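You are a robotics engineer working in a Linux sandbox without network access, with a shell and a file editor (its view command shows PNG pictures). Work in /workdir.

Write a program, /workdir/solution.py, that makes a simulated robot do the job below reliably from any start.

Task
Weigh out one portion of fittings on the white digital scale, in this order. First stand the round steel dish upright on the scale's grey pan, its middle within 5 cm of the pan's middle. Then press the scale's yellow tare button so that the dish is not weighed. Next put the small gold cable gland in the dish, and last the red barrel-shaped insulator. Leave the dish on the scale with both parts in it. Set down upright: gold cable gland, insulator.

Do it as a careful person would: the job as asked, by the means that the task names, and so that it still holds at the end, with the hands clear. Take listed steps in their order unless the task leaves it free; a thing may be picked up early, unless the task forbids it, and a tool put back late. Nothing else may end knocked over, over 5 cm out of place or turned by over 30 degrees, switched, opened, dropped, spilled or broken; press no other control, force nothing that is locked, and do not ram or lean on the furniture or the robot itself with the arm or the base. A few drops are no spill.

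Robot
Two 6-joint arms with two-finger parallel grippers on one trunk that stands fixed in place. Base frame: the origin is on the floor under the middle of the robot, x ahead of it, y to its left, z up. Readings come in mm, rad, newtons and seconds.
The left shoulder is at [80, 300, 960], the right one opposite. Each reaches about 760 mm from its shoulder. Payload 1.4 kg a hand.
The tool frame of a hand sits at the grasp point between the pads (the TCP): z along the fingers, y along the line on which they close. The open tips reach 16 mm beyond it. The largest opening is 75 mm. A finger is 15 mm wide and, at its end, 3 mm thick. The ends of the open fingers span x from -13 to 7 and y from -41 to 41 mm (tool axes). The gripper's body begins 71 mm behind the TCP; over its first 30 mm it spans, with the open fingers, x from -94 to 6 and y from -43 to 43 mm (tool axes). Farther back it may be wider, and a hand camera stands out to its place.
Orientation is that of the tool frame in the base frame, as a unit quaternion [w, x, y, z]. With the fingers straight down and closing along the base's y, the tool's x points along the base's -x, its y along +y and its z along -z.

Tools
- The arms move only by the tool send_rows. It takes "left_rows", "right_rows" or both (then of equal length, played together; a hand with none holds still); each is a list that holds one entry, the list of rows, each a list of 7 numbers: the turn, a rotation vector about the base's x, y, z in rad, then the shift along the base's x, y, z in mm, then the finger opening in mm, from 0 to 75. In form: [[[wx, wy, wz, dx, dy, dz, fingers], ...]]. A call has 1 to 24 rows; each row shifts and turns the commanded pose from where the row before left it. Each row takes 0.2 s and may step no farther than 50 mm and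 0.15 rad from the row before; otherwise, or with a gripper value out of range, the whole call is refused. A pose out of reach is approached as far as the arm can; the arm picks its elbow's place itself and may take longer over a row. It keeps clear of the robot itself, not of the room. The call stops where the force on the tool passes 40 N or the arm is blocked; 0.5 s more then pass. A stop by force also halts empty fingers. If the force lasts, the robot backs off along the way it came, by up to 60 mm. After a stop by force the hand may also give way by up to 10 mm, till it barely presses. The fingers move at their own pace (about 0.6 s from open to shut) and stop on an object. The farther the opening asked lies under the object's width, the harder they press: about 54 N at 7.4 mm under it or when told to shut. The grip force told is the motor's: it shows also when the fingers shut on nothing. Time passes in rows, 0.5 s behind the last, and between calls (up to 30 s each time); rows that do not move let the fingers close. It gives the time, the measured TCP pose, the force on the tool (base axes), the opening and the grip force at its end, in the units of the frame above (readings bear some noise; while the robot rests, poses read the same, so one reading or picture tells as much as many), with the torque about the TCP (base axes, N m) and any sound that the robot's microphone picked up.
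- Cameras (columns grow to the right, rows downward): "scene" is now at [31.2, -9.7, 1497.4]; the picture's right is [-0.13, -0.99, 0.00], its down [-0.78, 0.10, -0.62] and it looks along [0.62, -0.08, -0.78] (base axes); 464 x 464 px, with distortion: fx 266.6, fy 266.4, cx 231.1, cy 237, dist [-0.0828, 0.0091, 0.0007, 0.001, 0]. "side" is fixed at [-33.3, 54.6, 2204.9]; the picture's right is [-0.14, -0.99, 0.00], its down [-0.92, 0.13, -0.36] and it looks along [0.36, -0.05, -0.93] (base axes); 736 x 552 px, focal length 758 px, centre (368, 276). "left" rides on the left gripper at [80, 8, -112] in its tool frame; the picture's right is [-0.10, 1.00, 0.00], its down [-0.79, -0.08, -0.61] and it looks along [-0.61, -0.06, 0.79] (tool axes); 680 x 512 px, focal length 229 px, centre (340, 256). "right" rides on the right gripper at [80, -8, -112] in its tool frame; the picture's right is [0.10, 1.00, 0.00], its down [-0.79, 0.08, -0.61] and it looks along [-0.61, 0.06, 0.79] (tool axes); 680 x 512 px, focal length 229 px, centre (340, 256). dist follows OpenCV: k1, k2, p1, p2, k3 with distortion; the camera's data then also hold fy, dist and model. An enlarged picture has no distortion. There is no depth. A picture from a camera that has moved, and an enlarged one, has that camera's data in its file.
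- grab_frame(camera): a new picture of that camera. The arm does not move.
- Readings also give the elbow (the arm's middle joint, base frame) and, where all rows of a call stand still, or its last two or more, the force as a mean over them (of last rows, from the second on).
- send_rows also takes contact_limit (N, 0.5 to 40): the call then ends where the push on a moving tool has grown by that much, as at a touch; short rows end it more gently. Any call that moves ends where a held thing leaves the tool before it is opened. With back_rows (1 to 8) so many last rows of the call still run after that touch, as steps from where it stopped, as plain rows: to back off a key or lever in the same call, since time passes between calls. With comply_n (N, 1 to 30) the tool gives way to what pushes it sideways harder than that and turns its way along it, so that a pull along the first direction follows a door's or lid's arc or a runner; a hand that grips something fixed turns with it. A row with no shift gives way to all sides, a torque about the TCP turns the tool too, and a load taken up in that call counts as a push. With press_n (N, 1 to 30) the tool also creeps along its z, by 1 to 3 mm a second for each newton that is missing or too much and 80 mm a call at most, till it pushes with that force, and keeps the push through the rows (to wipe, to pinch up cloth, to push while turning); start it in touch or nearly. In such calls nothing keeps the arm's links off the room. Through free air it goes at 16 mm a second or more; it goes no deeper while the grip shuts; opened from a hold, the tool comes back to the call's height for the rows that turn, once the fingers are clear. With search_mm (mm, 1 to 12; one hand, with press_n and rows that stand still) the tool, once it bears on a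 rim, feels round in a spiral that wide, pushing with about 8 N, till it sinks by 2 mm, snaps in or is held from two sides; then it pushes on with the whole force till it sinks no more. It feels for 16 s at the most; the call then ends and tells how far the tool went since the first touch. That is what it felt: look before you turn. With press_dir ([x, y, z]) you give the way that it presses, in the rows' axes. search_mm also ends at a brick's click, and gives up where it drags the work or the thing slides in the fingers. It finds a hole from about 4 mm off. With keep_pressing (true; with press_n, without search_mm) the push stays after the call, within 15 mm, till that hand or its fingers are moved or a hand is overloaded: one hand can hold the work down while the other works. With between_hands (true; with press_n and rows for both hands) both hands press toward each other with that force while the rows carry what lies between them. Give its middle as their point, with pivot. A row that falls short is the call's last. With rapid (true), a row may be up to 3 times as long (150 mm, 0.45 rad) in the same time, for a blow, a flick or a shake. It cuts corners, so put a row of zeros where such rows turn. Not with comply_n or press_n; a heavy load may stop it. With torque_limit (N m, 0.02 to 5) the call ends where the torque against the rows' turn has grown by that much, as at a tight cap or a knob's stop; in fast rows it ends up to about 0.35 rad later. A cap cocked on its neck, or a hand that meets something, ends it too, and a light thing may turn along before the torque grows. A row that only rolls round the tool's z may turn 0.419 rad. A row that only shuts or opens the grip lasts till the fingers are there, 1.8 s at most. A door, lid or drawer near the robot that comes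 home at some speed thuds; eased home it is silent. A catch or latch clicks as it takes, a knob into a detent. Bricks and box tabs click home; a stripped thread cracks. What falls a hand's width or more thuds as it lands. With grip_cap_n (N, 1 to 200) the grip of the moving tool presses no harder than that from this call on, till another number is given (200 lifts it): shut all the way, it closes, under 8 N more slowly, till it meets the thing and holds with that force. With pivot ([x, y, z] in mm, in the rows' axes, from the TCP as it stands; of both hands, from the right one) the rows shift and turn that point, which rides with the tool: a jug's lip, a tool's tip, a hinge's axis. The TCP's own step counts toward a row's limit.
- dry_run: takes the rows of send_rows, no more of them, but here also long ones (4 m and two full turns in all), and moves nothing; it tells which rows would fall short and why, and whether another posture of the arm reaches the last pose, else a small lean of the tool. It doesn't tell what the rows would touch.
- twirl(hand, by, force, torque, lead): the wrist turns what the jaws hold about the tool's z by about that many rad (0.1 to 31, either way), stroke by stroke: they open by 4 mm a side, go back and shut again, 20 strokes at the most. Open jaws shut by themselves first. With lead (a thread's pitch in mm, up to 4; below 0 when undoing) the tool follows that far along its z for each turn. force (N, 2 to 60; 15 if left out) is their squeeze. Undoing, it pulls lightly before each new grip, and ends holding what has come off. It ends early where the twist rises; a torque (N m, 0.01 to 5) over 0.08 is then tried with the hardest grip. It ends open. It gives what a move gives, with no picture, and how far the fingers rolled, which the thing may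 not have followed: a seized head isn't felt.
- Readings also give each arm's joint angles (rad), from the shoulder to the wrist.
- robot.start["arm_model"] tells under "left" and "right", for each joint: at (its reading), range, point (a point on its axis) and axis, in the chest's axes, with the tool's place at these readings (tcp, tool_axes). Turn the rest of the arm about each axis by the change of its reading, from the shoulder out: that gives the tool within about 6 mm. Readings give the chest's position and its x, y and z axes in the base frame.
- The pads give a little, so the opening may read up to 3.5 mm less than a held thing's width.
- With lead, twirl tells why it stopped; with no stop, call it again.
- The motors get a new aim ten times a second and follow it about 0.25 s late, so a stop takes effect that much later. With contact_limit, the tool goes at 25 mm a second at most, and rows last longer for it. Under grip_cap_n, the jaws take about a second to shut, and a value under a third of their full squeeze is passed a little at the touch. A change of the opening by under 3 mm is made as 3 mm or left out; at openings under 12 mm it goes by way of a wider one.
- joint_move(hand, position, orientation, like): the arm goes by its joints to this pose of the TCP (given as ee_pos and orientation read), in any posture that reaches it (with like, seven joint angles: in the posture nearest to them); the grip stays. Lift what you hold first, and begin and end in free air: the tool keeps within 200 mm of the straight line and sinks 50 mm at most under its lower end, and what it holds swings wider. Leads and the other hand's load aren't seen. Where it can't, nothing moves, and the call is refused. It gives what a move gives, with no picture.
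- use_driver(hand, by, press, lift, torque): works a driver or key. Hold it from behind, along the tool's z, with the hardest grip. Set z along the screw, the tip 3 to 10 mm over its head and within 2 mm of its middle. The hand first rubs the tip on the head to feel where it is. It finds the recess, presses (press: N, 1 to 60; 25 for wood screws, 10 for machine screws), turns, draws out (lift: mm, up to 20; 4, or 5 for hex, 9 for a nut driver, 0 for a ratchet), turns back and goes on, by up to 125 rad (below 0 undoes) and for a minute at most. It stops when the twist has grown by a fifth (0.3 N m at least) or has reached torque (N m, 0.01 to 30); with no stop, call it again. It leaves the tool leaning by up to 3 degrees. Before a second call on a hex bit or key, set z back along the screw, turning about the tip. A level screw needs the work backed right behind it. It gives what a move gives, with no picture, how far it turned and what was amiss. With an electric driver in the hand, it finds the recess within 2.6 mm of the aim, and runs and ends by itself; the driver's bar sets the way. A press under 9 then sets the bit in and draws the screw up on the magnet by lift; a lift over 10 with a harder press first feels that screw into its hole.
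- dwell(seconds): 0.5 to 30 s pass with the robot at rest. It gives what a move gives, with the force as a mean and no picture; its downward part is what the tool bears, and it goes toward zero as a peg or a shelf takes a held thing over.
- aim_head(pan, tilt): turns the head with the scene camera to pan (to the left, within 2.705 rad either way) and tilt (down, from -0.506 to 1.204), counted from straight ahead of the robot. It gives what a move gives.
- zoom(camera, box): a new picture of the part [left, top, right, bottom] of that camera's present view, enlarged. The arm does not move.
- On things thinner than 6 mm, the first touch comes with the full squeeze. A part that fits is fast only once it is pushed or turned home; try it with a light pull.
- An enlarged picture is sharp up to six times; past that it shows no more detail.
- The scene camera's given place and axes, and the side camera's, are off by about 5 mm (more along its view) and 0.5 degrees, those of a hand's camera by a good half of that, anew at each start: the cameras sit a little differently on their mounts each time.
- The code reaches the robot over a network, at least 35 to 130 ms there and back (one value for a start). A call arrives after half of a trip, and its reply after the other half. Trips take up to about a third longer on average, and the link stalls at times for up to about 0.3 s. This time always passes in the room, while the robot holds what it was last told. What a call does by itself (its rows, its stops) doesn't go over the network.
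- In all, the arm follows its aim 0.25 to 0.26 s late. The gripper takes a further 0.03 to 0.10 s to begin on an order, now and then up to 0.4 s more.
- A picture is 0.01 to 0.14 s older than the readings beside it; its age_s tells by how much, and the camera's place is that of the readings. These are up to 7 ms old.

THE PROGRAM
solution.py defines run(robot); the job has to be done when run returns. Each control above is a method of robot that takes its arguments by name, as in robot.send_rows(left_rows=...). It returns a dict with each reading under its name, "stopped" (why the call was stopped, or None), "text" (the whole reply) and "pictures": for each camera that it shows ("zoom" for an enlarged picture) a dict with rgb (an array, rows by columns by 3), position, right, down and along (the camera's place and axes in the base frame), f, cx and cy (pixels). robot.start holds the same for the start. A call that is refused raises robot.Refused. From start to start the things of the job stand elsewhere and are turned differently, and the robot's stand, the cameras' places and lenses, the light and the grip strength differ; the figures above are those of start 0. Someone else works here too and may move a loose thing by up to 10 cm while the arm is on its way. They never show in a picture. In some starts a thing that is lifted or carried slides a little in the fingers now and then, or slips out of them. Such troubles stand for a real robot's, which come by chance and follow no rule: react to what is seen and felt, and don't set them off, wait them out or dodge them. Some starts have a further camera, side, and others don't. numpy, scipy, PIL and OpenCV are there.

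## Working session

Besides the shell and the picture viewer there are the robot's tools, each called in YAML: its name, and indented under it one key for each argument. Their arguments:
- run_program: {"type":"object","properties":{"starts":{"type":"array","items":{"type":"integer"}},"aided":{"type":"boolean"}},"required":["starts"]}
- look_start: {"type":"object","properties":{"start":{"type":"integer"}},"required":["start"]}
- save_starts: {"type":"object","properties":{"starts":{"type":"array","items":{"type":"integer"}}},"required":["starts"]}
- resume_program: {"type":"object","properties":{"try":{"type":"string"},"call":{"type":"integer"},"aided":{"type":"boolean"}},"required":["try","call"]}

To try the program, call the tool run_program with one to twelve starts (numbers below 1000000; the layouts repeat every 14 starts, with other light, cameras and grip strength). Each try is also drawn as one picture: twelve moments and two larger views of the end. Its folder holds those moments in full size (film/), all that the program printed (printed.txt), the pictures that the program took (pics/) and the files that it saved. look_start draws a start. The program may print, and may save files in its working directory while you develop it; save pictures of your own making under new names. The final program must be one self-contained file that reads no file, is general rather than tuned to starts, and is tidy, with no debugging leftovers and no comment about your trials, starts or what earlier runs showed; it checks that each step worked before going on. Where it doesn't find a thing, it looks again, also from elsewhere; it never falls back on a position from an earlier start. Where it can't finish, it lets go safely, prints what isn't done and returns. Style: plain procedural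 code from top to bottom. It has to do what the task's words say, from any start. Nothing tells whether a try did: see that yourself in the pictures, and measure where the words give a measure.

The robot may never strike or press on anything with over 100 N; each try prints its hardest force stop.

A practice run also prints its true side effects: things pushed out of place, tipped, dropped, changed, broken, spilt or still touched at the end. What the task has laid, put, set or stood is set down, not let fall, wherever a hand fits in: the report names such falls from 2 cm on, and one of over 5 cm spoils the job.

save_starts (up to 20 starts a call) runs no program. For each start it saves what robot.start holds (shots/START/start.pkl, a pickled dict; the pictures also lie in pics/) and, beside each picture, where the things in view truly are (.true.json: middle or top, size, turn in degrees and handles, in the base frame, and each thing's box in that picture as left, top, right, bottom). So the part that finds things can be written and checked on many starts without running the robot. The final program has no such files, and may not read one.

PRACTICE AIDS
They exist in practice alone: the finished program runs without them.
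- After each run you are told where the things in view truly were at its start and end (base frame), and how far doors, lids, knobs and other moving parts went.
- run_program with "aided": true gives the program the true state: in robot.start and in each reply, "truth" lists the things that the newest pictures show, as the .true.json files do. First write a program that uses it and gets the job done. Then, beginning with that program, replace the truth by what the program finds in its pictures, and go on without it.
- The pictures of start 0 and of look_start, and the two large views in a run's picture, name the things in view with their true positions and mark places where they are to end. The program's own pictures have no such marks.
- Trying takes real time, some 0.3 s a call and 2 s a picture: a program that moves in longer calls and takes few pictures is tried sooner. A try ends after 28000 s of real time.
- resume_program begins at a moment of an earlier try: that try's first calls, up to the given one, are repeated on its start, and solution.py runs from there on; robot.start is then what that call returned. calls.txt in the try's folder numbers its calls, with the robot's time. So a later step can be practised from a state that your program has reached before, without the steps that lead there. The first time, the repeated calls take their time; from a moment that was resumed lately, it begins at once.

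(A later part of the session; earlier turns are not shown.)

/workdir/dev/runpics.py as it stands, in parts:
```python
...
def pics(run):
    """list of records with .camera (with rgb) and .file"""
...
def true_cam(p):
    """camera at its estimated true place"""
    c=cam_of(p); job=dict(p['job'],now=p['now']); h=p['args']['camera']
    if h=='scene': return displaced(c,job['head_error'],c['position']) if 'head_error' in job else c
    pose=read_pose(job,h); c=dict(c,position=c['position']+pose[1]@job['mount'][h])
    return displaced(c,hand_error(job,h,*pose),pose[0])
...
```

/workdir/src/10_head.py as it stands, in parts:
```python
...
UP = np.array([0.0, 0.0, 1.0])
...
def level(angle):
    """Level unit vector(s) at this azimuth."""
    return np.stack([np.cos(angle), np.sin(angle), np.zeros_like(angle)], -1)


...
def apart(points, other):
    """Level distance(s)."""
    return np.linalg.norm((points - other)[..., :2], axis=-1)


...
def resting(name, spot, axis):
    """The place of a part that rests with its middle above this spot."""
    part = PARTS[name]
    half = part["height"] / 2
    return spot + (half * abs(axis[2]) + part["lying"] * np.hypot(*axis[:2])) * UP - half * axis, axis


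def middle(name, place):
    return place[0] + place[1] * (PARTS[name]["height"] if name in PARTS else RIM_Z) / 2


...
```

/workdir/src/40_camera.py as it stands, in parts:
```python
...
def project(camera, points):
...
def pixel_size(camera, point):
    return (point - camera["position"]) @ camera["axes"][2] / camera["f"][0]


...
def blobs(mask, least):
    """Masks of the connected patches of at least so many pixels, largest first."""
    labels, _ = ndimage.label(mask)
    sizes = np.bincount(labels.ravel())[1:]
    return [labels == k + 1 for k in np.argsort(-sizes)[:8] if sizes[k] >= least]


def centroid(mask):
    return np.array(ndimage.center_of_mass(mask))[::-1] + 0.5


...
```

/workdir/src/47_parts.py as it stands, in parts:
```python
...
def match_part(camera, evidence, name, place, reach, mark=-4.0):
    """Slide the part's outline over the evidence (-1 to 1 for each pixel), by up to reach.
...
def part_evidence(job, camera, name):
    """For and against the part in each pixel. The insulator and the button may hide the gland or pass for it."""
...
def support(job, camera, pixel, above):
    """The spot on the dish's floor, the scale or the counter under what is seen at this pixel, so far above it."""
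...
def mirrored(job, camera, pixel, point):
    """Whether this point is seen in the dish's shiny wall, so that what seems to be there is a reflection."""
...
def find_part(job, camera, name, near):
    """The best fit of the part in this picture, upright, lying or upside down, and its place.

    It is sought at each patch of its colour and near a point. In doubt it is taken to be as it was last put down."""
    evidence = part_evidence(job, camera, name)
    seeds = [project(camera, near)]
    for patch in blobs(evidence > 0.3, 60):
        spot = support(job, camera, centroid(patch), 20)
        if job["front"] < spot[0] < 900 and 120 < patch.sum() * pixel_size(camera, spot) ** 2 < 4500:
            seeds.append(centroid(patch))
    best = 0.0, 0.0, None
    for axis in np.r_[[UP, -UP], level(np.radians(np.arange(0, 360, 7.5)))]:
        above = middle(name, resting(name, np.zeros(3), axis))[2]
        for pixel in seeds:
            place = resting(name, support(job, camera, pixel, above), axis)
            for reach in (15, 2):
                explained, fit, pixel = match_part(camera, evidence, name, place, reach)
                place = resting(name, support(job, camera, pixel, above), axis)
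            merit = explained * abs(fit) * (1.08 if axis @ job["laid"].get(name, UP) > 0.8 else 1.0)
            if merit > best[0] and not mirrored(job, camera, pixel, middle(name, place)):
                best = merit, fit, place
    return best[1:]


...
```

```bash
cd /workdir && cat dev/final_view.py dev/testpart.py dev/refl.py dev/runpics.py; ls dev runs; sed -n 70,85p src/40_camera.py
```

```text
exec(open('/workdir/dev/runpics.py').read().split("if __name__")[0])
ims=[]
for run in sorted(sum([glob.glob(g) for g in sys.argv[1:]],[])):
    P=[p for p in pics(run) if 'box' in p['args'] and p['args']['box'][2]-p['args']['box'][0]<100]
    p=P[-1]; c=true_cam(p); job=p['job']; d=job['things']['dish'][0]
    h=int(62/pixel_size(c,d)); u,v=project(c,d+35*UP).astype(int)
    im=c['rgb'][...,::-1].copy(); e=np.repeat(((part_evidence(job,c,'gland')+1)*127).astype(np.uint8)[...,None],3,-1); t=''
    for name in PARTS:
        fit,place=find_part(job,c,name,middle(name,job['things'][name]) if name in job['things'] else at_height(c,np.array(c['rgb'].shape[1::-1])/2,d[2]+32)); t+='%.2f %s '%(fit,'-' if place is None else 'U' if place[1][2]>0.9 else 'D' if place[1][2]<-0.9 else 'L')
        if place is None: continue
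        pic,corner=outline(c,name,place,-4.); cs,_=cv2.findContours((pic>0.5).astype(np.uint8),cv2.RETR_LIST,cv2.CHAIN_APPROX_NONE,offset=tuple(int(v) for v in corner)); cv2.drawContours(e,cs,-1,(0,200,0),1)
    cut=lambda a: cv2.resize(np.pad(a,((h,h),(h,h),(0,0)))[v:v+2*h,u:u+2*h],(180,180),interpolation=cv2.INTER_AREA)
    o=np.vstack([cut(im),cut(e)]); cv2.putText(o,run.split('start')[1]+' '+t,(2,12),0,0.45,(0,255,255),1); ims.append(o)
n=min(8,len(ims))
while len(ims)%n: ims.append(ims[0]*0)
cv2.imwrite('/tmp/m.png',np.vstack([np.hstack(ims[i:i+n]) for i in range(0,len(ims),n)]))
exec(open('/workdir/dev/runpics.py').read().split("if __name__")[0])
import time
mode=sys.argv[1]; ims=[]
def tile(c,job,name,place,text):
    pic,corner=outline(c,name,place,-4.); ev=part_evidence(job,c,name)
    im=c['rgb'][...,::-1].copy(); e=np.repeat(((ev+1)*127).astype(np.uint8)[...,None],3,-1)
    cs,_=cv2.findContours((pic>0.5).astype(np.uint8),cv2.RETR_LIST,cv2.CHAIN_APPROX_NONE,offset=tuple(int(v) for v in corner)); cv2.drawContours(e,cs,-1,(0,200,0),1)
    m=middle(name,place); h=int(36/pixel_size(c,m)); u,v=project(c,m).astype(int)
    cut=lambda a: cv2.resize(np.pad(a,((h,h),(h,h),(0,0)))[max(v,0):v+2*h,max(u,0):u+2*h],(120,120),interpolation=cv2.INTER_AREA)
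    o=np.vstack([cut(im),cut(e)]); cv2.putText(o,text,(2,11),0,0.38,(255,0,0),1); ims.append(o)
for run in sorted(sum([glob.glob(g) for g in sys.argv[2:]],[])):
    out=[]; seen=set()
    for p in pics(run):
        if 'scale' not in p['job']: continue
        head=p['args']['camera']=='scene'; st=' '.join(p['stack'])
        if head!=(mode!='hand') or (head and 'box' not in p['args']): continue
        if not head and p['args']['camera'] not in p['job']['mount']: continue
        c=true_cam(p); job=dict(p['job']); job['things']={'dish':(true_centre(p,'dish')-21*UP,UP)} if KEY['dish'] in p['truth'] else {}
        job.setdefault('front',job['scale'][0][0]-195)
        for name in PARTS:
            if KEY[name] not in p['truth']: continue
            m=true_centre(p,name); T=p['truth'][KEY[name]]
            if m[2]<850 or not in_view(c,m): continue
            if head:
                big=p['args']['box'][2]-p['args']['box'][0]>140
                key=(name,tuple((m//6).astype(int)))
                if big!=(mode=='tile') or key in seen or not in_view(c,m+25*level(np.arange(4)*np.pi/2)).all(): continue
                seen.add(key); t=time.time(); fit,place=find_part(job,c,name,m)
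                if place is None: out.append(name[0]+' NONE'); continue
                out.append('%s%d %.2f %s %s%s'%(name[0],p['n'],fit,(middle(name,place)-m)[:2],'U' if place[1][2]>0.9 else 'D' if place[1][2]<-0.9 else 'L%.0f'%np.degrees(np.arctan2(place[1][1],place[1][0])),'' if T['tilt']<5 else ' (tilt %d yaw %d)'%(T['tilt'],T['yaw'])))
                tile(c,job,name,place,run[-2:]+' '+name[0]+str(p['n'])+' %.2f '%fit+out[-1].split(']')[1][:6])
            elif 'sighted:'+p['args']['camera']+':'+name in st:
                axis=p['job']['things'][name][1] if isinstance(p['job']['things'][name],tuple) else UP
                place=(m-PARTS[name]['height']/2*axis,axis); fit,foot=follow_part(job,c,name,place)
                out.append('%s%d %.2f %s'%(name[0],p['n'],fit,foot-place[0])); tile(c,job,name,(foot,axis),run[-2:]+' '+out[-1][:9])
    print(run[-8:],' | '.join(out))
while len(ims)%14: ims.append(ims[0]*0)
cv2.imwrite('/tmp/m.png',np.vstack([np.hstack(ims[i:i+14]) for i in range(0,min(len(ims),70),14)]))
exec(open('/workdir/dev/runpics.py').read().split("if __name__")[0])
ims=[]
for run in sorted(sum([glob.glob(g) for g in sys.argv[1:]],[])):
    P=[p for p in pics(run) if 'box' in p['args'] and p['args']['box'][2]-p['args']['box'][0]<100]
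    p=P[-1]; c=true_cam(p); job=p['job']; d=job['things']['dish'][0]
    h=int(78/pixel_size(c,d)); u,v=project(c,d+35*UP).astype(int)
    b=cv2.GaussianBlur(np.minimum(c['rgb']*c['gains'],255).astype(np.float32),(0,0),0.8); st=1-b[...,2]/(b[...,0]+5)
    e=cv2.applyColorMap((np.clip((st-0.4)/0.5,0,1)*255).astype(np.uint8),cv2.COLORMAP_JET)
    cut=lambda a: cv2.resize(np.pad(a,((h,h),(h,h),(0,0)))[v:v+2*h,u:u+2*h],(230,230),interpolation=cv2.INTER_AREA)
    o=np.vstack([cut(c['rgb'][...,::-1].copy()),cut(e)]); cv2.putText(o,run.split('start')[1],(2,12),0,0.45,(0,255,255),1); ims.append(o)
bar=cv2.applyColorMap(np.tile(np.linspace(0,255,230*len(ims)).astype(np.uint8),(14,1)),cv2.COLORMAP_JET)
for k in range(6): cv2.putText(bar,'%.1f'%(0.4+0.1*k),(min(int(k*bar.shape[1]/5),bar.shape[1]-26),11),0,0.45,(255,255,255),1)
cv2.imwrite('/tmp/m.png',np.vstack([np.hstack(ims),bar]))
import pickle,sys,glob,cv2,os,json
exec(''.join(open(f).read() for f in sorted(glob.glob('/workdir/src/*.py'))))
np.set_printoptions(precision=1,suppress=True,linewidth=200)
def pics(run):
    """list of records with .camera (with rgb) and .file"""
    P=pickle.load(open(run+'/pics.pkl','rb'))
    files=sorted(f for f in glob.glob(run+'/pics/*.png') if not os.path.basename(f).startswith('000'))
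    assert len(files)>=len(P),(len(files),len(P))
    files=files[len(files)-len(P):]
    for p,f in zip(P,files): p['file']=f
    G={}
    for k in ('scene','left','right'):
        Q=[p for p in P if p['args']['camera']==k and any(('find_scale' if k=='scene' else 'calibrate') in s for s in p['stack'])]
        if Q and 'scale' in P[-1]['job']: G[k]=colour_gains([cam_of(p) for p in (Q[-1:] if k=='scene' else Q[:3])],P[-1]['job']['scale'])
    for p in P: p['gains']=np.ones(3) if os.environ.get('NOWB') else G.get(p['args']['camera'],np.ones(3))
    return P
def cam_of(p):
    p['job'].setdefault('laid',{})
    (k,d),=p['reply']['pictures'].items()
    return dict(camera_of({'pictures':{k:dict(d,rgb=cv2.imread(p['file'])[:,:,::-1])}}),gains=p.get('gains',np.ones(3)))
KEY = {'dish': 'steel parts dish', 'gland': 'gold cable gland', 'insulator': 'busbar insulator'}
def true_cam(p):
    """camera at its estimated true place"""
    c=cam_of(p); job=dict(p['job'],now=p['now']); h=p['args']['camera']
    if h=='scene': return displaced(c,job['head_error'],c['position']) if 'head_error' in job else c
    pose=read_pose(job,h); c=dict(c,position=c['position']+pose[1]@job['mount'][h])
    return displaced(c,hand_error(job,h,*pose),pose[0])
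def true_centre(p,name):
    T=p['truth']; S=np.array(T['counting scale pan']['top'])-PAN
    return on_scale(p['job']['scale'],np.array(T[KEY[name]]['centre'])-S)
def circle(c,r,z,n=90): return c+r*level(np.linspace(0,2*np.pi,n))+z*UP
def draw(im,cam,pts,k=1,col=(0,255,0),off=(0,0)):
    for u,v in (project(cam,pts)-off)*k: cv2.circle(im,(int(u),int(v)),1,col,-1)
if __name__=='__main__':
    for p in pics(sys.argv[1]):
        if len(sys.argv)<3 or sys.argv[2] in ' '.join(p['stack']): print(p['n'],os.path.basename(p['file']),p['stack'][-2:],p['args'].get('box',''))
dev:
ba.py
base.py
build.sh
cam.py
casts.pkl
casts.py
colour.py
err.pkl
errfit.py
final_view.py
gripstats.py
harness.py
hook.py
hook_blind.py
hook_tilt.py
inhand.py
kin.py
m1.png
m2.png
margins.py
margins2.py
mont.py
obs.pkl
panel.py
refl.py
runpics.py
scen.py
skip.txt
slides.py
squeeze.py
src_v1
src_v2
src_v3
src_v4
stiff.py
story.sh
sub.py
summ.py
testpart.py
testplan.py
testrim.py
tips.py
woodstats.py
woodview.py

runs:
002_start1
003_start1
004_start13
004_start3
005_start1
006_start1
007_start0
007_start12
007_start2
007_start3
007_start4
007_start5
007_start6
007_start7
008_start12
009_start12
009_start20
009_start22
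009_start23
009_start24
009_start25
009_start27
009_start7
010_start0
010_start1
010_start2
010_start3
010_start4
010_start5
011_start0
011_start1
011_start2
011_start3
011_start4
011_start6
012_start0
012_start1
012_start10
012_start11
012_start2
012_start3
012_start4
012_start5
012_start8
012_start9
013_start28
013_start29
013_start30
013_start31
013_start32
013_start33
013_start34
014_start0
014_start2
014_start4
014_start5
015_start4
016_start4
017_start35
017_start36
017_start37
017_start38
017_start39
017_start40
017_start41
    return np.array(ndimage.center_of_mass(mask))[::-1] + 0.5


def colour_gains(cameras, scale):
    """The gains that undo a camera's colour cast, going by the wooden counter in front of the scale."""
    points = on_scale(scale, np.stack(grid(np.arange(-90, -29, 3.0), np.arange(-150, 151, 5.0), [0.0]), -1))
    colours = np.concatenate([sample(camera, points[in_view(camera, points)]) for camera in cameras]) + 1
    return np.clip(WOOD / np.median(colours / colours[:, :1], 0), 0.65, 1.4)


def aim_head(job, point):
    eye = job["robot"].start["pictures"]["scene"]["position"]
    pan = np.arctan2(point[1], point[0])
    tilt = np.arctan2(eye[2] - point[2], np.hypot(point[0], point[1]))
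    job["now"] = job["robot"].aim_head(pan=float(pan), tilt=float(np.clip(tilt, 0.6, 1.1)))
    job["head"] = camera_of(job["robot"].grab_frame(camera="scene"))
```

```bash
cd /workdir && cat dev/harness.py; cat dev/skip.txt; cat dev/story.sh; cat dev/margins*.py | head -120
```

```text
# ======== dev harness
import pickle as _pk, traceback as _tb, time as _time
np.set_printoptions(precision=1, suppress=True, linewidth=200)
TRUTH = {}; _LOG = []; _PICS = []; _MOVES = []; _JOB = [None]; _STACK = []; _N = [0]
def _log(*a): _LOG.append('  ' * len(_STACK) + ' '.join(str(x) for x in a))
class _Proxy:
    def __init__(s, robot): s._r = robot; s.start = robot.start; s.Refused = robot.Refused; _truth(robot.start)
    def __getattr__(s, name):
        f = getattr(s._r, name)
        def call(**k):
            r = f(**k); _N[0] += 1; _truth(r); job = _JOB[0]
            if name in ('send_rows', 'joint_move'):
                h = k.get('hand') or ('left' if 'left_rows' in k else 'right')
                j = dict(job, now=r); p, R = true_pose(j, h); rp, rR = read_pose(j, h)
                _MOVES.append(dict(n=_N[0], hand=h, aim=job['aim'][h], load=job['load'][h], true=(p, R), stack=list(_STACK), now={a: b for a, b in r.items() if a not in ('pictures', 'truth', 'text')}, truth=dict(TRUTH)))
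                _log('#%d t%.1f' % (_N[0], r['time_s']), h[0], len(k.get(h + '_rows', [[]])[0]), 'true', p, 'lag', rp - job['aim'][h][0], np.degrees(turn_between(job['aim'][h][1], rR)), 'F', r[h + '_wrist_force'], 'gap', r[h + '_finger_gap'], r[h + '_gripper_force'], r['stopped'] or '', {a: b for a, b in k.items() if 'rows' not in a} or '',
                     [f'{a}: {b}' for a, b in r.items() if not a.startswith(('left_', 'right_', 'chest', 'head', 'text', 'time', 'truth', 'pictures', 'stopped')) and 'joints allow' not in a] or '')
            if name in ('zoom', 'grab_frame'):
                _log('#%d pic' % _N[0], k)
                _PICS.append(dict(n=_N[0], stack=list(_STACK), args=k, reply={'pictures': {c: {a: b for a, b in p.items() if a != 'rgb'} for c, p in r['pictures'].items()}}, truth=dict(TRUTH),
                                  job=_pk.loads(_pk.dumps({a: b for a, b in job.items() if a not in ('robot', 'head', 'now')})), now={a: b for a, b in job['now'].items() if a not in ('pictures', 'truth')}))
            return r
        return call
def _truth(r):
    for t in r.get('truth') or []:
        old = TRUTH.get(t['name']); TRUTH[t['name']] = t
        if t['name'] in ('steel parts dish', 'gold cable gland', 'busbar insulator') and old and (np.abs(np.subtract(old['centre'], t['centre'])).max() > 1.5 or abs(old['tilt'] - t['tilt']) > 1):
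            job = _JOB[0]; S = np.array(TRUTH['counting scale pan']['top']) - PAN
            c = on_scale(job['scale'], np.array(t['centre']) - S) if 'scale' in job else t['centre']
            near = min((true_pose(job, h)[0] for h in SIDE), key=lambda p: np.linalg.norm(p - c))
            _log('@@', t['name'], c, 'tilt', t['tilt'], 'yaw', t['yaw'], 'moved', np.subtract(t['centre'], old['centre']), 'from tcp', c - near)
_KEY = {'dish': 'steel parts dish', 'gland': 'gold cable gland', 'insulator': 'busbar insulator'}
def _tc(job, n):
    if _KEY[n] in TRUTH and 'counting scale pan' in TRUTH: return on_scale(job['scale'], np.array(TRUTH[_KEY[n]]['centre']) - np.array(TRUTH['counting scale pan']['top']) + PAN)
def _short(v):
    if isinstance(v, dict): return '{' + ', '.join(f'{a}: {_short(b)}' for a, b in v.items() if a not in ('rgb', 'axes', 'dist', 'centre')) + '}'
    if isinstance(v, list) and len(v) > 6: return f'<{len(v)} items>'
    if isinstance(v, (tuple, list)): return '(' + ', '.join(_short(b) for b in v) + ')'
    if isinstance(v, np.ndarray):
        if v.shape == (3, 3): return 'R(hd %.0f tilt %.0f)' % (np.degrees(np.arctan2(v[1, 2], v[0, 2])), np.degrees(np.arccos(np.clip(-v[2, 2], -1, 1))))
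        return str(v) if v.size < 10 else f'<{v.shape}>'
    return '%.2f' % v if isinstance(v, (float, np.floating)) else str(v)
def _wrap(name, quiet=False):
    f = globals()[name]
    def g(*a, **k):
        if a and isinstance(a[0], dict) and 'robot' in a[0]: _JOB[0] = a[0]
        if quiet: return f(*a, **k)
        _log('>', name, *[x for x in a if isinstance(x, str)]); _STACK.append(name + ''.join(':' + x for x in a if isinstance(x, str)))
        try: out = f(*a, **k)
        except Exception as e:
            _STACK.pop(); _log('! ', name, repr(e)); raise
        _STACK.pop()
        if name == 'fit_rim' and _STACK and _STACK[-1].startswith('find'): _LOG.pop()
        elif name == 'learn_from_panel':
            V = a[0]['views'][a[1]]; e = hand_error(a[0], a[1], *a[3]); _log('< views', len(V), 'model', np.degrees(e[:3]), e[3:], *(('last', np.degrees(V[-1][1][:3]), V[-1][1][3:]) if V else ()))
        elif name == 'find_scale': _log('< scale', a[0].get('scale', [0])[0], np.degrees(a[0]['head_error'][:3]), a[0]['head_error'][3:])
        elif name == 'survey': _log('< things', *[f'{n}: {middle(n, p)} {p[1]}' + (f' err {middle(n, p) - _tc(a[0], n)}' if _tc(a[0], n) is not None else '') for n, p in a[0]['things'].items()])
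        elif out is not None: _log('<', name, _short(out))
        return out
    globals()[name] = g
_QUIET = ['read_pose']
_SKIP = set('''turn turn_between yaw level leaning grid on_scale arm_base azimuth posture error_basis hand_error read_pose true_pose as_read within_reach route play nudge rest_pose raised
finger_balls body_balls box_distance post_distance free_space clearance pose_cost without rim_grasp pan_spots dish_spots camera_of displaced project at_height in_view sample pixel_size blobs middle_of head_view
yellowness frame_points match_panel measure_panel fit_panel counter_tiles display_ink hand_shot hand_view run truth_of transit_height settle travel pose_from braced hover relax check_hold set_grip'''.split())
_SKIP |= set(open('/dev/null').read().split()) | set("""@SKIP@""".split())
for _n, _f in list(globals().items()):
    if type(_f).__name__ == 'function' and _f.__module__ == run.__module__ and not _n.startswith('_') and _n not in _SKIP: _wrap(_n)
for _n in ('park', 'aim_head'): _wrap(_n, True)
_run = run
def run(robot):
    t = _time.time()
    try: _run(_Proxy(robot))
    except Exception: _log(_tb.format_exc()); print(_tb.format_exc()[-600:])
    _log('real %.0f s' % (_time.time() - t))
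    open('log.txt', 'w').write('\n'.join(_LOG) + '\n'); _pk.dump(_PICS, open('pics.pkl', 'wb')); _pk.dump(_MOVES, open('moves.pkl', 'wb'))
apart ramp tipped_to resting middle in_dish part_grips grip_costs centroid edge_field rim_scores colour_maps outline match_part part_evidence support find_part counter_map holds look_for search clear_hands
closed
f=runs/$1/log.txt
awk -v from="${2:-on purpose}" '$0~from{on=1} on' $f | grep "@@\|< things\|< plan_part\|< follow_part\|^! " | sed -E 's/from tcp.*//; s/yaw [-0-9.]+ //; s/dish: \[[^]]*\] \[[^]]*\] err \[[^]]*\]//; s/ +/ /g; s/way: \[[^]]*\], //; s/gold cable //; s/busbar //; s/, name: [a-z]+//' | cut -c1-210 | head -${3:-60}
exec(open('/workdir/dev/runpics.py').read().split("if __name__")[0])
def table(job,camera,name):
    evidence = part_evidence(job, camera, name); out={}
    for patch in blobs(evidence > 0.3, 60):
        spot = support(job, camera, centroid(patch), 20)
        area = patch.sum() * pixel_size(camera, spot) ** 2
        if not (job["front"] < spot[0] < 900 and 120 < area < 3500): continue
        for axis in np.r_[[UP, -UP], level(np.radians(np.arange(0, 360, 7.5)))]:
            above, pixel = middle(name, resting(name, np.zeros(3), axis))[2], centroid(patch)
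            for reach in (15, 2):
                place = resting(name, support(job, camera, pixel, above), axis)
                explained, fit, pixel = match_part(camera, evidence, name, place, reach)
            k='U' if axis[2]>0.9 else 'D' if axis[2]<-0.9 else 'L'
            if explained*abs(fit)>out.get(k,(0,))[0]: out[k]=(explained*abs(fit),fit,np.degrees(np.arctan2(axis[1],axis[0])))
    return out
if __name__=='__main__':
  for run in sorted(sum([glob.glob(g) for g in sys.argv[1:]],[])):
    P=[p for p in pics(run) if 'box' in p['args'] and p['args']['box'][2]-p['args']['box'][0]<100]
    p=P[-1]; c=true_cam(p); job=p['job']
    print(run[-8:],*[n[0]+' '+' '.join('%s %.0f/%.2f'%(k,*v[:2]) for k,v in table(job,c,n).items())+' |' for n in PARTS])
exec(open("/workdir/dev/margins.py").read().rsplit("if __name__",1)[0])
for run in sorted(sum([glob.glob(g) for g in sys.argv[1:]],[])):
    seen=set(); out=[]
    for p in pics(run):
        if 'box' not in p['args'] or p['args']['box'][2]-p['args']['box'][0]>140 or 'scale' not in p['job'] or 'head_error' not in p['job']: continue
        if 'look_for' not in ' '.join(p['stack']) and 'survey' not in ' '.join(p['stack']): continue
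        c=true_cam(p); job=dict(p['job']); job['things']={'dish':(true_centre(p,'dish')-21*UP,UP)}; job.setdefault('front',job['scale'][0][0]-195)
        for name in ['gland']:
            m=true_centre(p,name); T=p['truth'][KEY[name]]; key=(name,tuple((m//8).astype(int)),true_centre(p,'insulator')[2]>950)
            if key in seen or m[2]<850 or not in_view(c,m+35*level(np.arange(4)*np.pi/2)).all(): continue
            seen.add(key); t=table(job,c,name)
            if t: out.append('z%d t%d U%.0f/%.2f D%+.0f L%+.0f'%(m[2],T['tilt'],*t['U'][:2],t['D'][0]-t['U'][0],t['L'][0]-t['U'][0]))
    print(run[-11:],' | '.join(out))
```

```bash
cd /workdir && export OMP_NUM_THREADS=1 OPENBLAS_NUM_THREADS=1; ls runs/017_start38; grep "< things" runs/017_start38/log.txt | cut -c1-200 | head -20; python3 dev/final_view.py 'runs/013*' 'runs/017*' 
```

```text
calls.txt
film
film.png
log.txt
moves.pkl
pics
pics.pkl
printed.txt
solution.py
  < things dish: [556.8 156.6 881. ] [0. 0. 1.] gland: [ 387.9 -245.4  877.5] [0. 0. 1.] insulator: [399.  -19.2 880. ] [0. 0. 1.]
< things dish: [557.2 156.6 881. ] [0. 0. 1.] gland: [ 387.9 -245.4  877.5] [0. 0. 1.] insulator: [399.  -19.2 880. ] [0. 0. 1.]
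< things dish: [ 651.8 -189.6  978. ] [0. 0. 1.] gland: [ 387.9 -245.4  877.5] [0. 0. 1.] insulator: [399.  -19.2 880. ] [0. 0. 1.]
< things dish: [ 651.8 -189.   978. ] [0. 0. 1.] gland: [ 387.9 -245.4  877.5] [0. 0. 1.] insulator: [399.  -19.2 880. ] [0. 0. 1.]
< things dish: [ 651.8 -189.4  978. ] [0. 0. 1.] gland: [ 682.8 -209.2  988.5] [0. 0. 1.] insulator: [399.  -19.2 880. ] [0. 0. 1.]
< things dish: [ 651.8 -189.4  978. ] [0. 0. 1.] gland: [ 701.3 -254.   969. ] [0.9 0.4 0. ] insulator: [ 639.4 -188.4  991. ] [0. 0. 1.]
```

View /tmp/m.png

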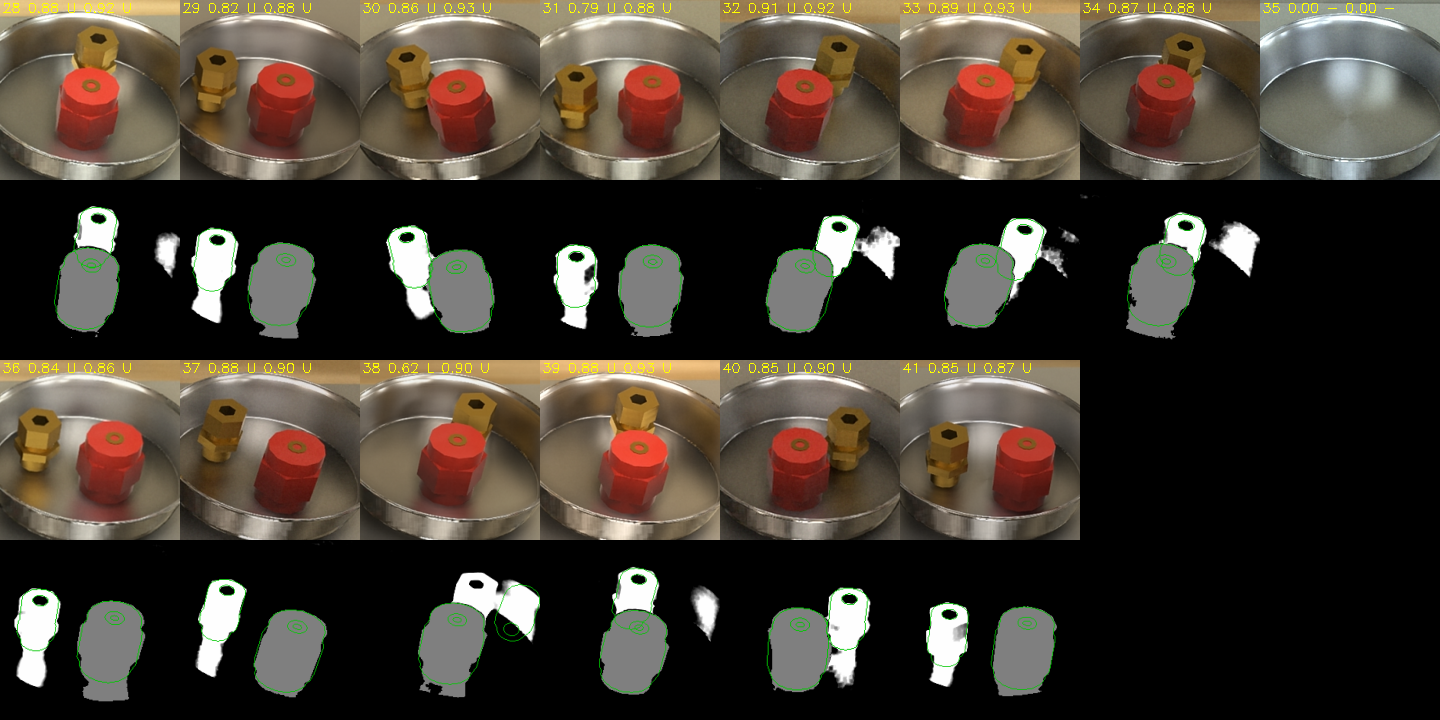

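```bash
cd /workdir && export OMP_NUM_THREADS=1 OPENBLAS_NUM_THREADS=1; cat > dev/cands.py <<'EOF'
exec(open('/workdir/dev/runpics.py').read().split("if __name__")[0])
def cands(job,camera,name,near):
    evidence = part_evidence(job, camera, name); out=[]
    seeds = [project(camera, near)]
    for patch in blobs(evidence > 0.3, 60):
        spot = support(job, camera, centroid(patch), 20)
        if job["front"] < spot[0] < 900 and 120 < patch.sum() * pixel_size(camera, spot) ** 2 < 4500:
            seeds.append(centroid(patch))
    for axis in np.r_[[UP, -UP], level(np.radians(np.arange(0, 360, 7.5)))]:
        above = middle(name, resting(name, np.zeros(3), axis))[2]
        for pixel in seeds:
            place = resting(name, support(job, camera, pixel, above), axis)
            for reach in (15, 2):
                explained, fit, pixel = match_part(camera, evidence, name, place, reach)
                place = resting(name, support(job, camera, pixel, above), axis)
            out.append((explained,fit,place,pixel))
    return out
if __name__=='__main__':
  for run in sorted(sum([glob.glob(g) for g in sys.argv[1:]],[])):
    P=[p for p in pics(run) if 'box' in p['args'] and p['args']['box'][2]-p['args']['box'][0]<100]
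    p=P[-1]; c=true_cam(p); job=p['job']
    if 'dish' not in job['things']: continue
    d=job['things']['dish'][0]
    C=cands(job,c,'gland',d+30*UP); C.sort(key=lambda k:-k[0]*abs(k[1])); shown=[]; s=''
    for e,f,pl,px in C:
        k='U' if pl[1][2]>0.9 else 'D' if pl[1][2]<-0.9 else 'L'; m=middle('gland',pl)
        if any(k==k2 and apart(m,m2)<18 for k2,m2 in shown) or e<100: continue
        shown.append((k,m)); ends=apart(np.array([pl[0],pl[0]+35*pl[1]]),d).max()
        s+=' | %s e%.0f f%.2f r%.0f end%.0f%s'%(k,e,f,apart(m,d),ends,' M' if mirrored(job,c,px,m) else '')
        if len(shown)>4: break
    print(run[-11:],s)
EOF
python3 dev/cands.py 'runs/012*' 'runs/013*' 'runs/017*'
```

```text
/012_start0  | U e950 f0.86 r37 end37 | L e771 f0.76 r48 end65 | D e840 f0.63 r53 end53 | L e595 f0.44 r59 end72 | L e582 f0.42 r81 end89 M
/012_start1  | U e1266 f0.83 r33 end33 | D e1102 f0.72 r33 end33 | L e872 f0.57 r34 end48 | L e245 f0.27 r29 end44 | D e248 f0.26 r24 end24
012_start10  | U e1354 f0.88 r33 end33 | D e1174 f0.76 r33 end33 | L e870 f0.57 r29 end41 | L e681 f0.46 r39 end50
012_start11 
/012_start2  | U e1231 f0.86 r35 end35 | D e1046 f0.74 r36 end36 | L e815 f0.58 r33 end41 | L e827 f0.54 r51 end59 | L e619 f0.61 r20 end33
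/012_start3  | U e982 f0.88 r36 end36 | D e838 f0.78 r36 end36 | L e705 f0.71 r44 end60 | L e254 f0.28 r7 end19 | D e244 f0.26 r10 end10
/012_start4  | U e1346 f0.87 r34 end34 | D e1159 f0.76 r34 end34 | L e866 f0.57 r38 end50 | L e674 f0.45 r38 end47 | D e284 f0.30 r26 end26
/012_start5  | U e1172 f0.76 r32 end32 | D e996 f0.64 r32 end32 | L e837 f0.55 r32 end37 | L e817 f0.52 r38 end49 | L e629 f0.42 r49 end63
/012_start8  | U e989 f0.84 r36 end36 | D e812 f0.70 r37 end37 | L e845 f0.58 r53 end61 | L e601 f0.49 r35 end45 | L e372 f0.40 r22 end38
/012_start9 
013_start28  | U e943 f0.86 r37 end37 | L e780 f0.77 r48 end65 | D e824 f0.63 r53 end53 | L e410 f0.44 r31 end44 | L e364 f0.26 r60 end74
013_start29  | U e1245 f0.81 r38 end38 | D e1088 f0.71 r38 end38 | L e890 f0.57 r39 end51 | D e252 f0.27 r21 end21 | L e244 f0.27 r24 end31
013_start30  | U e1222 f0.86 r34 end34 | D e1059 f0.76 r34 end34 | L e824 f0.59 r34 end40 | L e795 f0.52 r50 end56 | L e598 f0.60 r24 end37
013_start31  | U e1162 f0.79 r36 end36 | D e989 f0.68 r36 end36 | L e820 f0.56 r36 end44 | L e771 f0.52 r44 end53 | D e248 f0.27 r17 end17
013_start32  | U e1142 f0.91 r36 end36 | D e960 f0.79 r36 end36 | L e886 f0.61 r51 end63 | L e748 f0.55 r58 end71 | L e620 f0.51 r31 end44
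013_start33  | U e1111 f0.89 r35 end35 | D e933 f0.77 r36 end36 | L e942 f0.65 r49 end60 | L e523 f0.56 r31 end48
013_start34  | U e859 f0.86 r32 end32 | L e925 f0.66 r59 end74 | L e923 f0.63 r82 end88 M | L e681 f0.73 r49 end67 | D e841 f0.57 r80 end80 M
017_start35 
017_start36  | U e1253 f0.83 r36 end36 | D e1097 f0.73 r36 end36 | L e875 f0.57 r37 end48 | D e258 f0.28 r22 end22 | L e238 f0.27 r27 end42
017_start37  | U e1376 f0.88 r36 end36 | D e1200 f0.77 r36 end36 | L e873 f0.57 r38 end46 | L e667 f0.45 r43 end55 | L e300 f0.33 r21 end38
017_start38  | L e1024 f0.69 r82 end87 M | L e897 f0.62 r59 end73 | L e849 f0.64 r54 end66 | D e862 f0.57 r64 end64 M | U e804 f0.53 r64 end64 M
017_start39  | U e995 f0.87 r36 end36 | D e893 f0.66 r53 end53 | L e776 f0.74 r48 end66 | L e485 f0.36 r59 end73 | L e478 f0.34 r84 end94 M
017_start40  | U e1211 f0.85 r30 end30 | D e1043 f0.74 r31 end31 | L e831 f0.55 r43 end48 | L e677 f0.61 r24 end39 | L e620 f0.60 r25 end38
017_start41  | U e1248 f0.85 r28 end28 | D e1066 f0.73 r29 end29 | L e874 f0.60 r27 end34 | L e575 f0.41 r29 end39 | D e286 f0.30 r21 end21
```

```bash
cd /workdir && export OMP_NUM_THREADS=1 OPENBLAS_NUM_THREADS=1; sed -i 's/merit = explained \* abs(fit) \* (1.08/merit = explained * fit ** 2 * (1.1/' src/47_parts.py; grep -n "merit" src/47_parts.py; time python3 dev/testpart.py close 'runs/010*' 'runs/011*' 'runs/012*' 'runs/014*'
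```

```text
113:            merit = explained * fit ** 2 * (1.1 if axis @ job["laid"].get(name, UP) > 0.8 else 1.0)
114:            if merit > best[0] and not mirrored(job, camera, pixel, middle(name, place)):
115:                best = merit, fit, place
0_start0 g14 0.92 [-0.7  0.1] U | i15 0.92 [-0.2  1.8] U
0_start1 g14 0.93 [-0.4  0.1] U | i14 0.93 [-0.4  0.7] U | g106 0.84 [ 2.4 -0.1] U
0_start2 g15 0.92 [-0.8 -0.6] U | i16 0.95 [-0.5  0.2] U | g104 0.83 [3.6 0.6] L-30 (tilt 90 yaw 58) | g139 0.93 [-0.4  0.7] L90 (tilt 90 yaw 1)
0_start3 g14 0.96 [-0.4 -0.2] U | i15 0.93 [-0.6  0.5] U | g109 0.83 [1.9 0.5] U | i130 0.81 [ 3.4 -0.1] L38 (tilt 90 yaw 126)
0_start4 g14 0.87 [-0.8  0.3] U | i14 0.94 [0.2 0.5] U
0_start5 g15 0.97 [-0.5  0.1] U | i16 0.94 [-0.7  0.7] U | g107 0.85 [ 3.3 -0.6] U | i127 0.94 [0.  1.1] U | i154 0.92 [2.8 0.1] U
1_start0 g14 0.92 [-0.6 -0. ] U | i15 0.92 [-0.2  1.7] U | g104 0.86 [0.6 2.4] L98 (tilt 90 yaw -175) | i160 0.94 [-0.   3.4] D (tilt 180 yaw 22) | g198 0.94 [0.3 1.4] U | g210 0.94 [-0.8  1.9] U | g222 0.93 [0.1 1.5] U | g234 0.95 [-0.8  1.8] U | g246 0.95 [-0.3  1.4] U | g258 0.95 [-0.8  1.8] U | g270 0.95 [-0.8  1.9] U
1_start1 g14 0.93 [-0.4  0.3] U | i14 0.93 [-0.3  0.7] U | g105 0.84 [ 2.6 -0.1] U
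1_start2 g15 0.93 [-0.8 -0.6] U | i16 0.95 [-0.4  0.2] U | g107 0.76 [3.9 0.9] L-83 (tilt 90 yaw -166)
1_start3 g14 0.96 [-0.6 -0.5] U | i15 0.93 [-0.   0.5] U | g121 0.83 [2.2 0.6] U | i144 0.85 [3.6 0.5] L45 (tilt 90 yaw 138) | i207 0.86 [-0.5  1.5] L-90 (tilt 90 yaw -179) | i216 0.86 [-0.6  1.2] L-98 (tilt 90 yaw 173) | i245 0.87 [ 1.6 -0.1] D (tilt 180 yaw -109) | i282 0.88 [ 1.6 -0.6] D (tilt 180 yaw -101) | i313 0.87 [-0.6 -1.3] L90 (tilt 90 yaw -179)
1_start4 g14 0.88 [-1.  1.] U | i14 0.94 [0.2 0.7] U | g106 0.85 [-0.1 -1.7] L-83 (tilt 90 yaw 7) | g138 0.88 [-1.3  1.4] L98 (tilt 90 yaw -170) | g171 0.82 [2.7 0.4] U | g205 0.81 [ 3.5 -0.3] U | i205 0.84 [ 3.3 -0.5] U
1_start6 g14 0.93 [-0.8  0.6] U | i14 0.94 [-0.7  1.2] U | g114 0.88 [ 3.2 -0.7] U | i126 0.94 [-0.5  1.4] U | i146 0.90 [0.2 1.5] L142 (tilt 90 yaw -129) | i170 0.91 [-0.6  2.2] L142 (tilt 90 yaw -125) | i205 0.92 [ 2.4 -0.9] U
2_start0 g14 0.92 [-0.6 -0. ] U | i15 0.92 [-0.2  1.7] U | g135 0.89 [ 2.5 -0.3] U | i162 0.92 [2.1 0.2] U
2_start1 g14 0.93 [-0.4  0.1] U | i14 0.93 [-0.4  0.7] U | g130 0.83 [ 2.6 -0.2] U | i158 0.87 [ 2.3 -0.3] U
_start10 g14 0.96 [-0.9  0.3] U | i15 0.95 [-0.4  1.4] U | g107 0.88 [3.1 0.7] U
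_start11 g15 0.92 [-0.3  0.2] U | i16 0.95 [-0.  1.] U | g99 0.80 [ 5.1 -1.2] L82 (tilt 90 yaw -2) | g117 0.82 [ 5.1 -1.1] L82 (tilt 90 yaw -2)
2_start2 g15 0.93 [-0.8 -0.6] U | i16 0.95 [-0.4  0.2] U | g123 0.83 [2.5 0.8] U | i149 0.87 [3.  0.9] U
2_start3 g14 0.96 [-0.4 -0.2] U | i15 0.93 [-0.6  0.5] U | g135 0.84 [ 2.  -0.6] U | i153 0.95 [-0.  0.] U | i178 0.88 [ 2.1 -0.2] U
2_start4 g14 0.88 [-1.  1.] U | i14 0.94 [0.2 0.7] U | g143 0.88 [ 3.1 -0.1] U | i173 0.86 [ 3.2 -1.1] U
2_start5 g15 0.97 [-0.4 -0.1] U | i16 0.94 [-0.7  0.7] U | g96 0.83 [-0.8 -1.7] L-142 (tilt 90 yaw 129) | g123 0.95 [-1.2  2. ] U | g153 0.84 [2.8 0.1] U | i186 0.86 [ 3.  -1.2] U
2_start8 g14 0.90 [-0.6  0.4] U | i14 0.92 [-0.7 -0.3] U | g112 0.83 [ 2.4 -0.8] U | i131 0.93 [-0.   0.5] U | i157 0.87 [3.1 0.1] U
2_start9 g16 0.91 [-0.4  0.7] U | i17 0.94 [-0.2  1.5] U | g115 0.93 [-0.3  1.2] U | g129 0.93 [0.5 0.6] L128 (tilt 90 yaw 37) | g153 0.86 [4.7 1.6] L-158 (tilt 90 yaw 110)
4_start0 i14 0.93 [-0.2  1.7] U | g82 0.92 [-0.4  0.1] U | g122 0.93 [-0.7 -0.2] U | g152 0.89 [2.9 0.2] U | i179 0.92 [2.8 0.1] U
4_start2 g14 0.92 [-0.8 -0.6] U | i15 0.95 [-0.4  0.2] U | g125 0.84 [2.9 0.4] U | i156 0.90 [1.5 0.2] U
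4_start4 g14 0.87 [-0.8  0.3] U | i14 0.94 [0.2 0.5] U
4_start5 i15 0.94 [-0.3  0.8] U | g84 0.95 [-0.3  0.3] U | g141 0.84 [ 2.5 -0.4] U | i169 0.87 [ 3.1 -1. ] U
real	0m39.430s
user	0m38.210s
sys	0m1.033s
```

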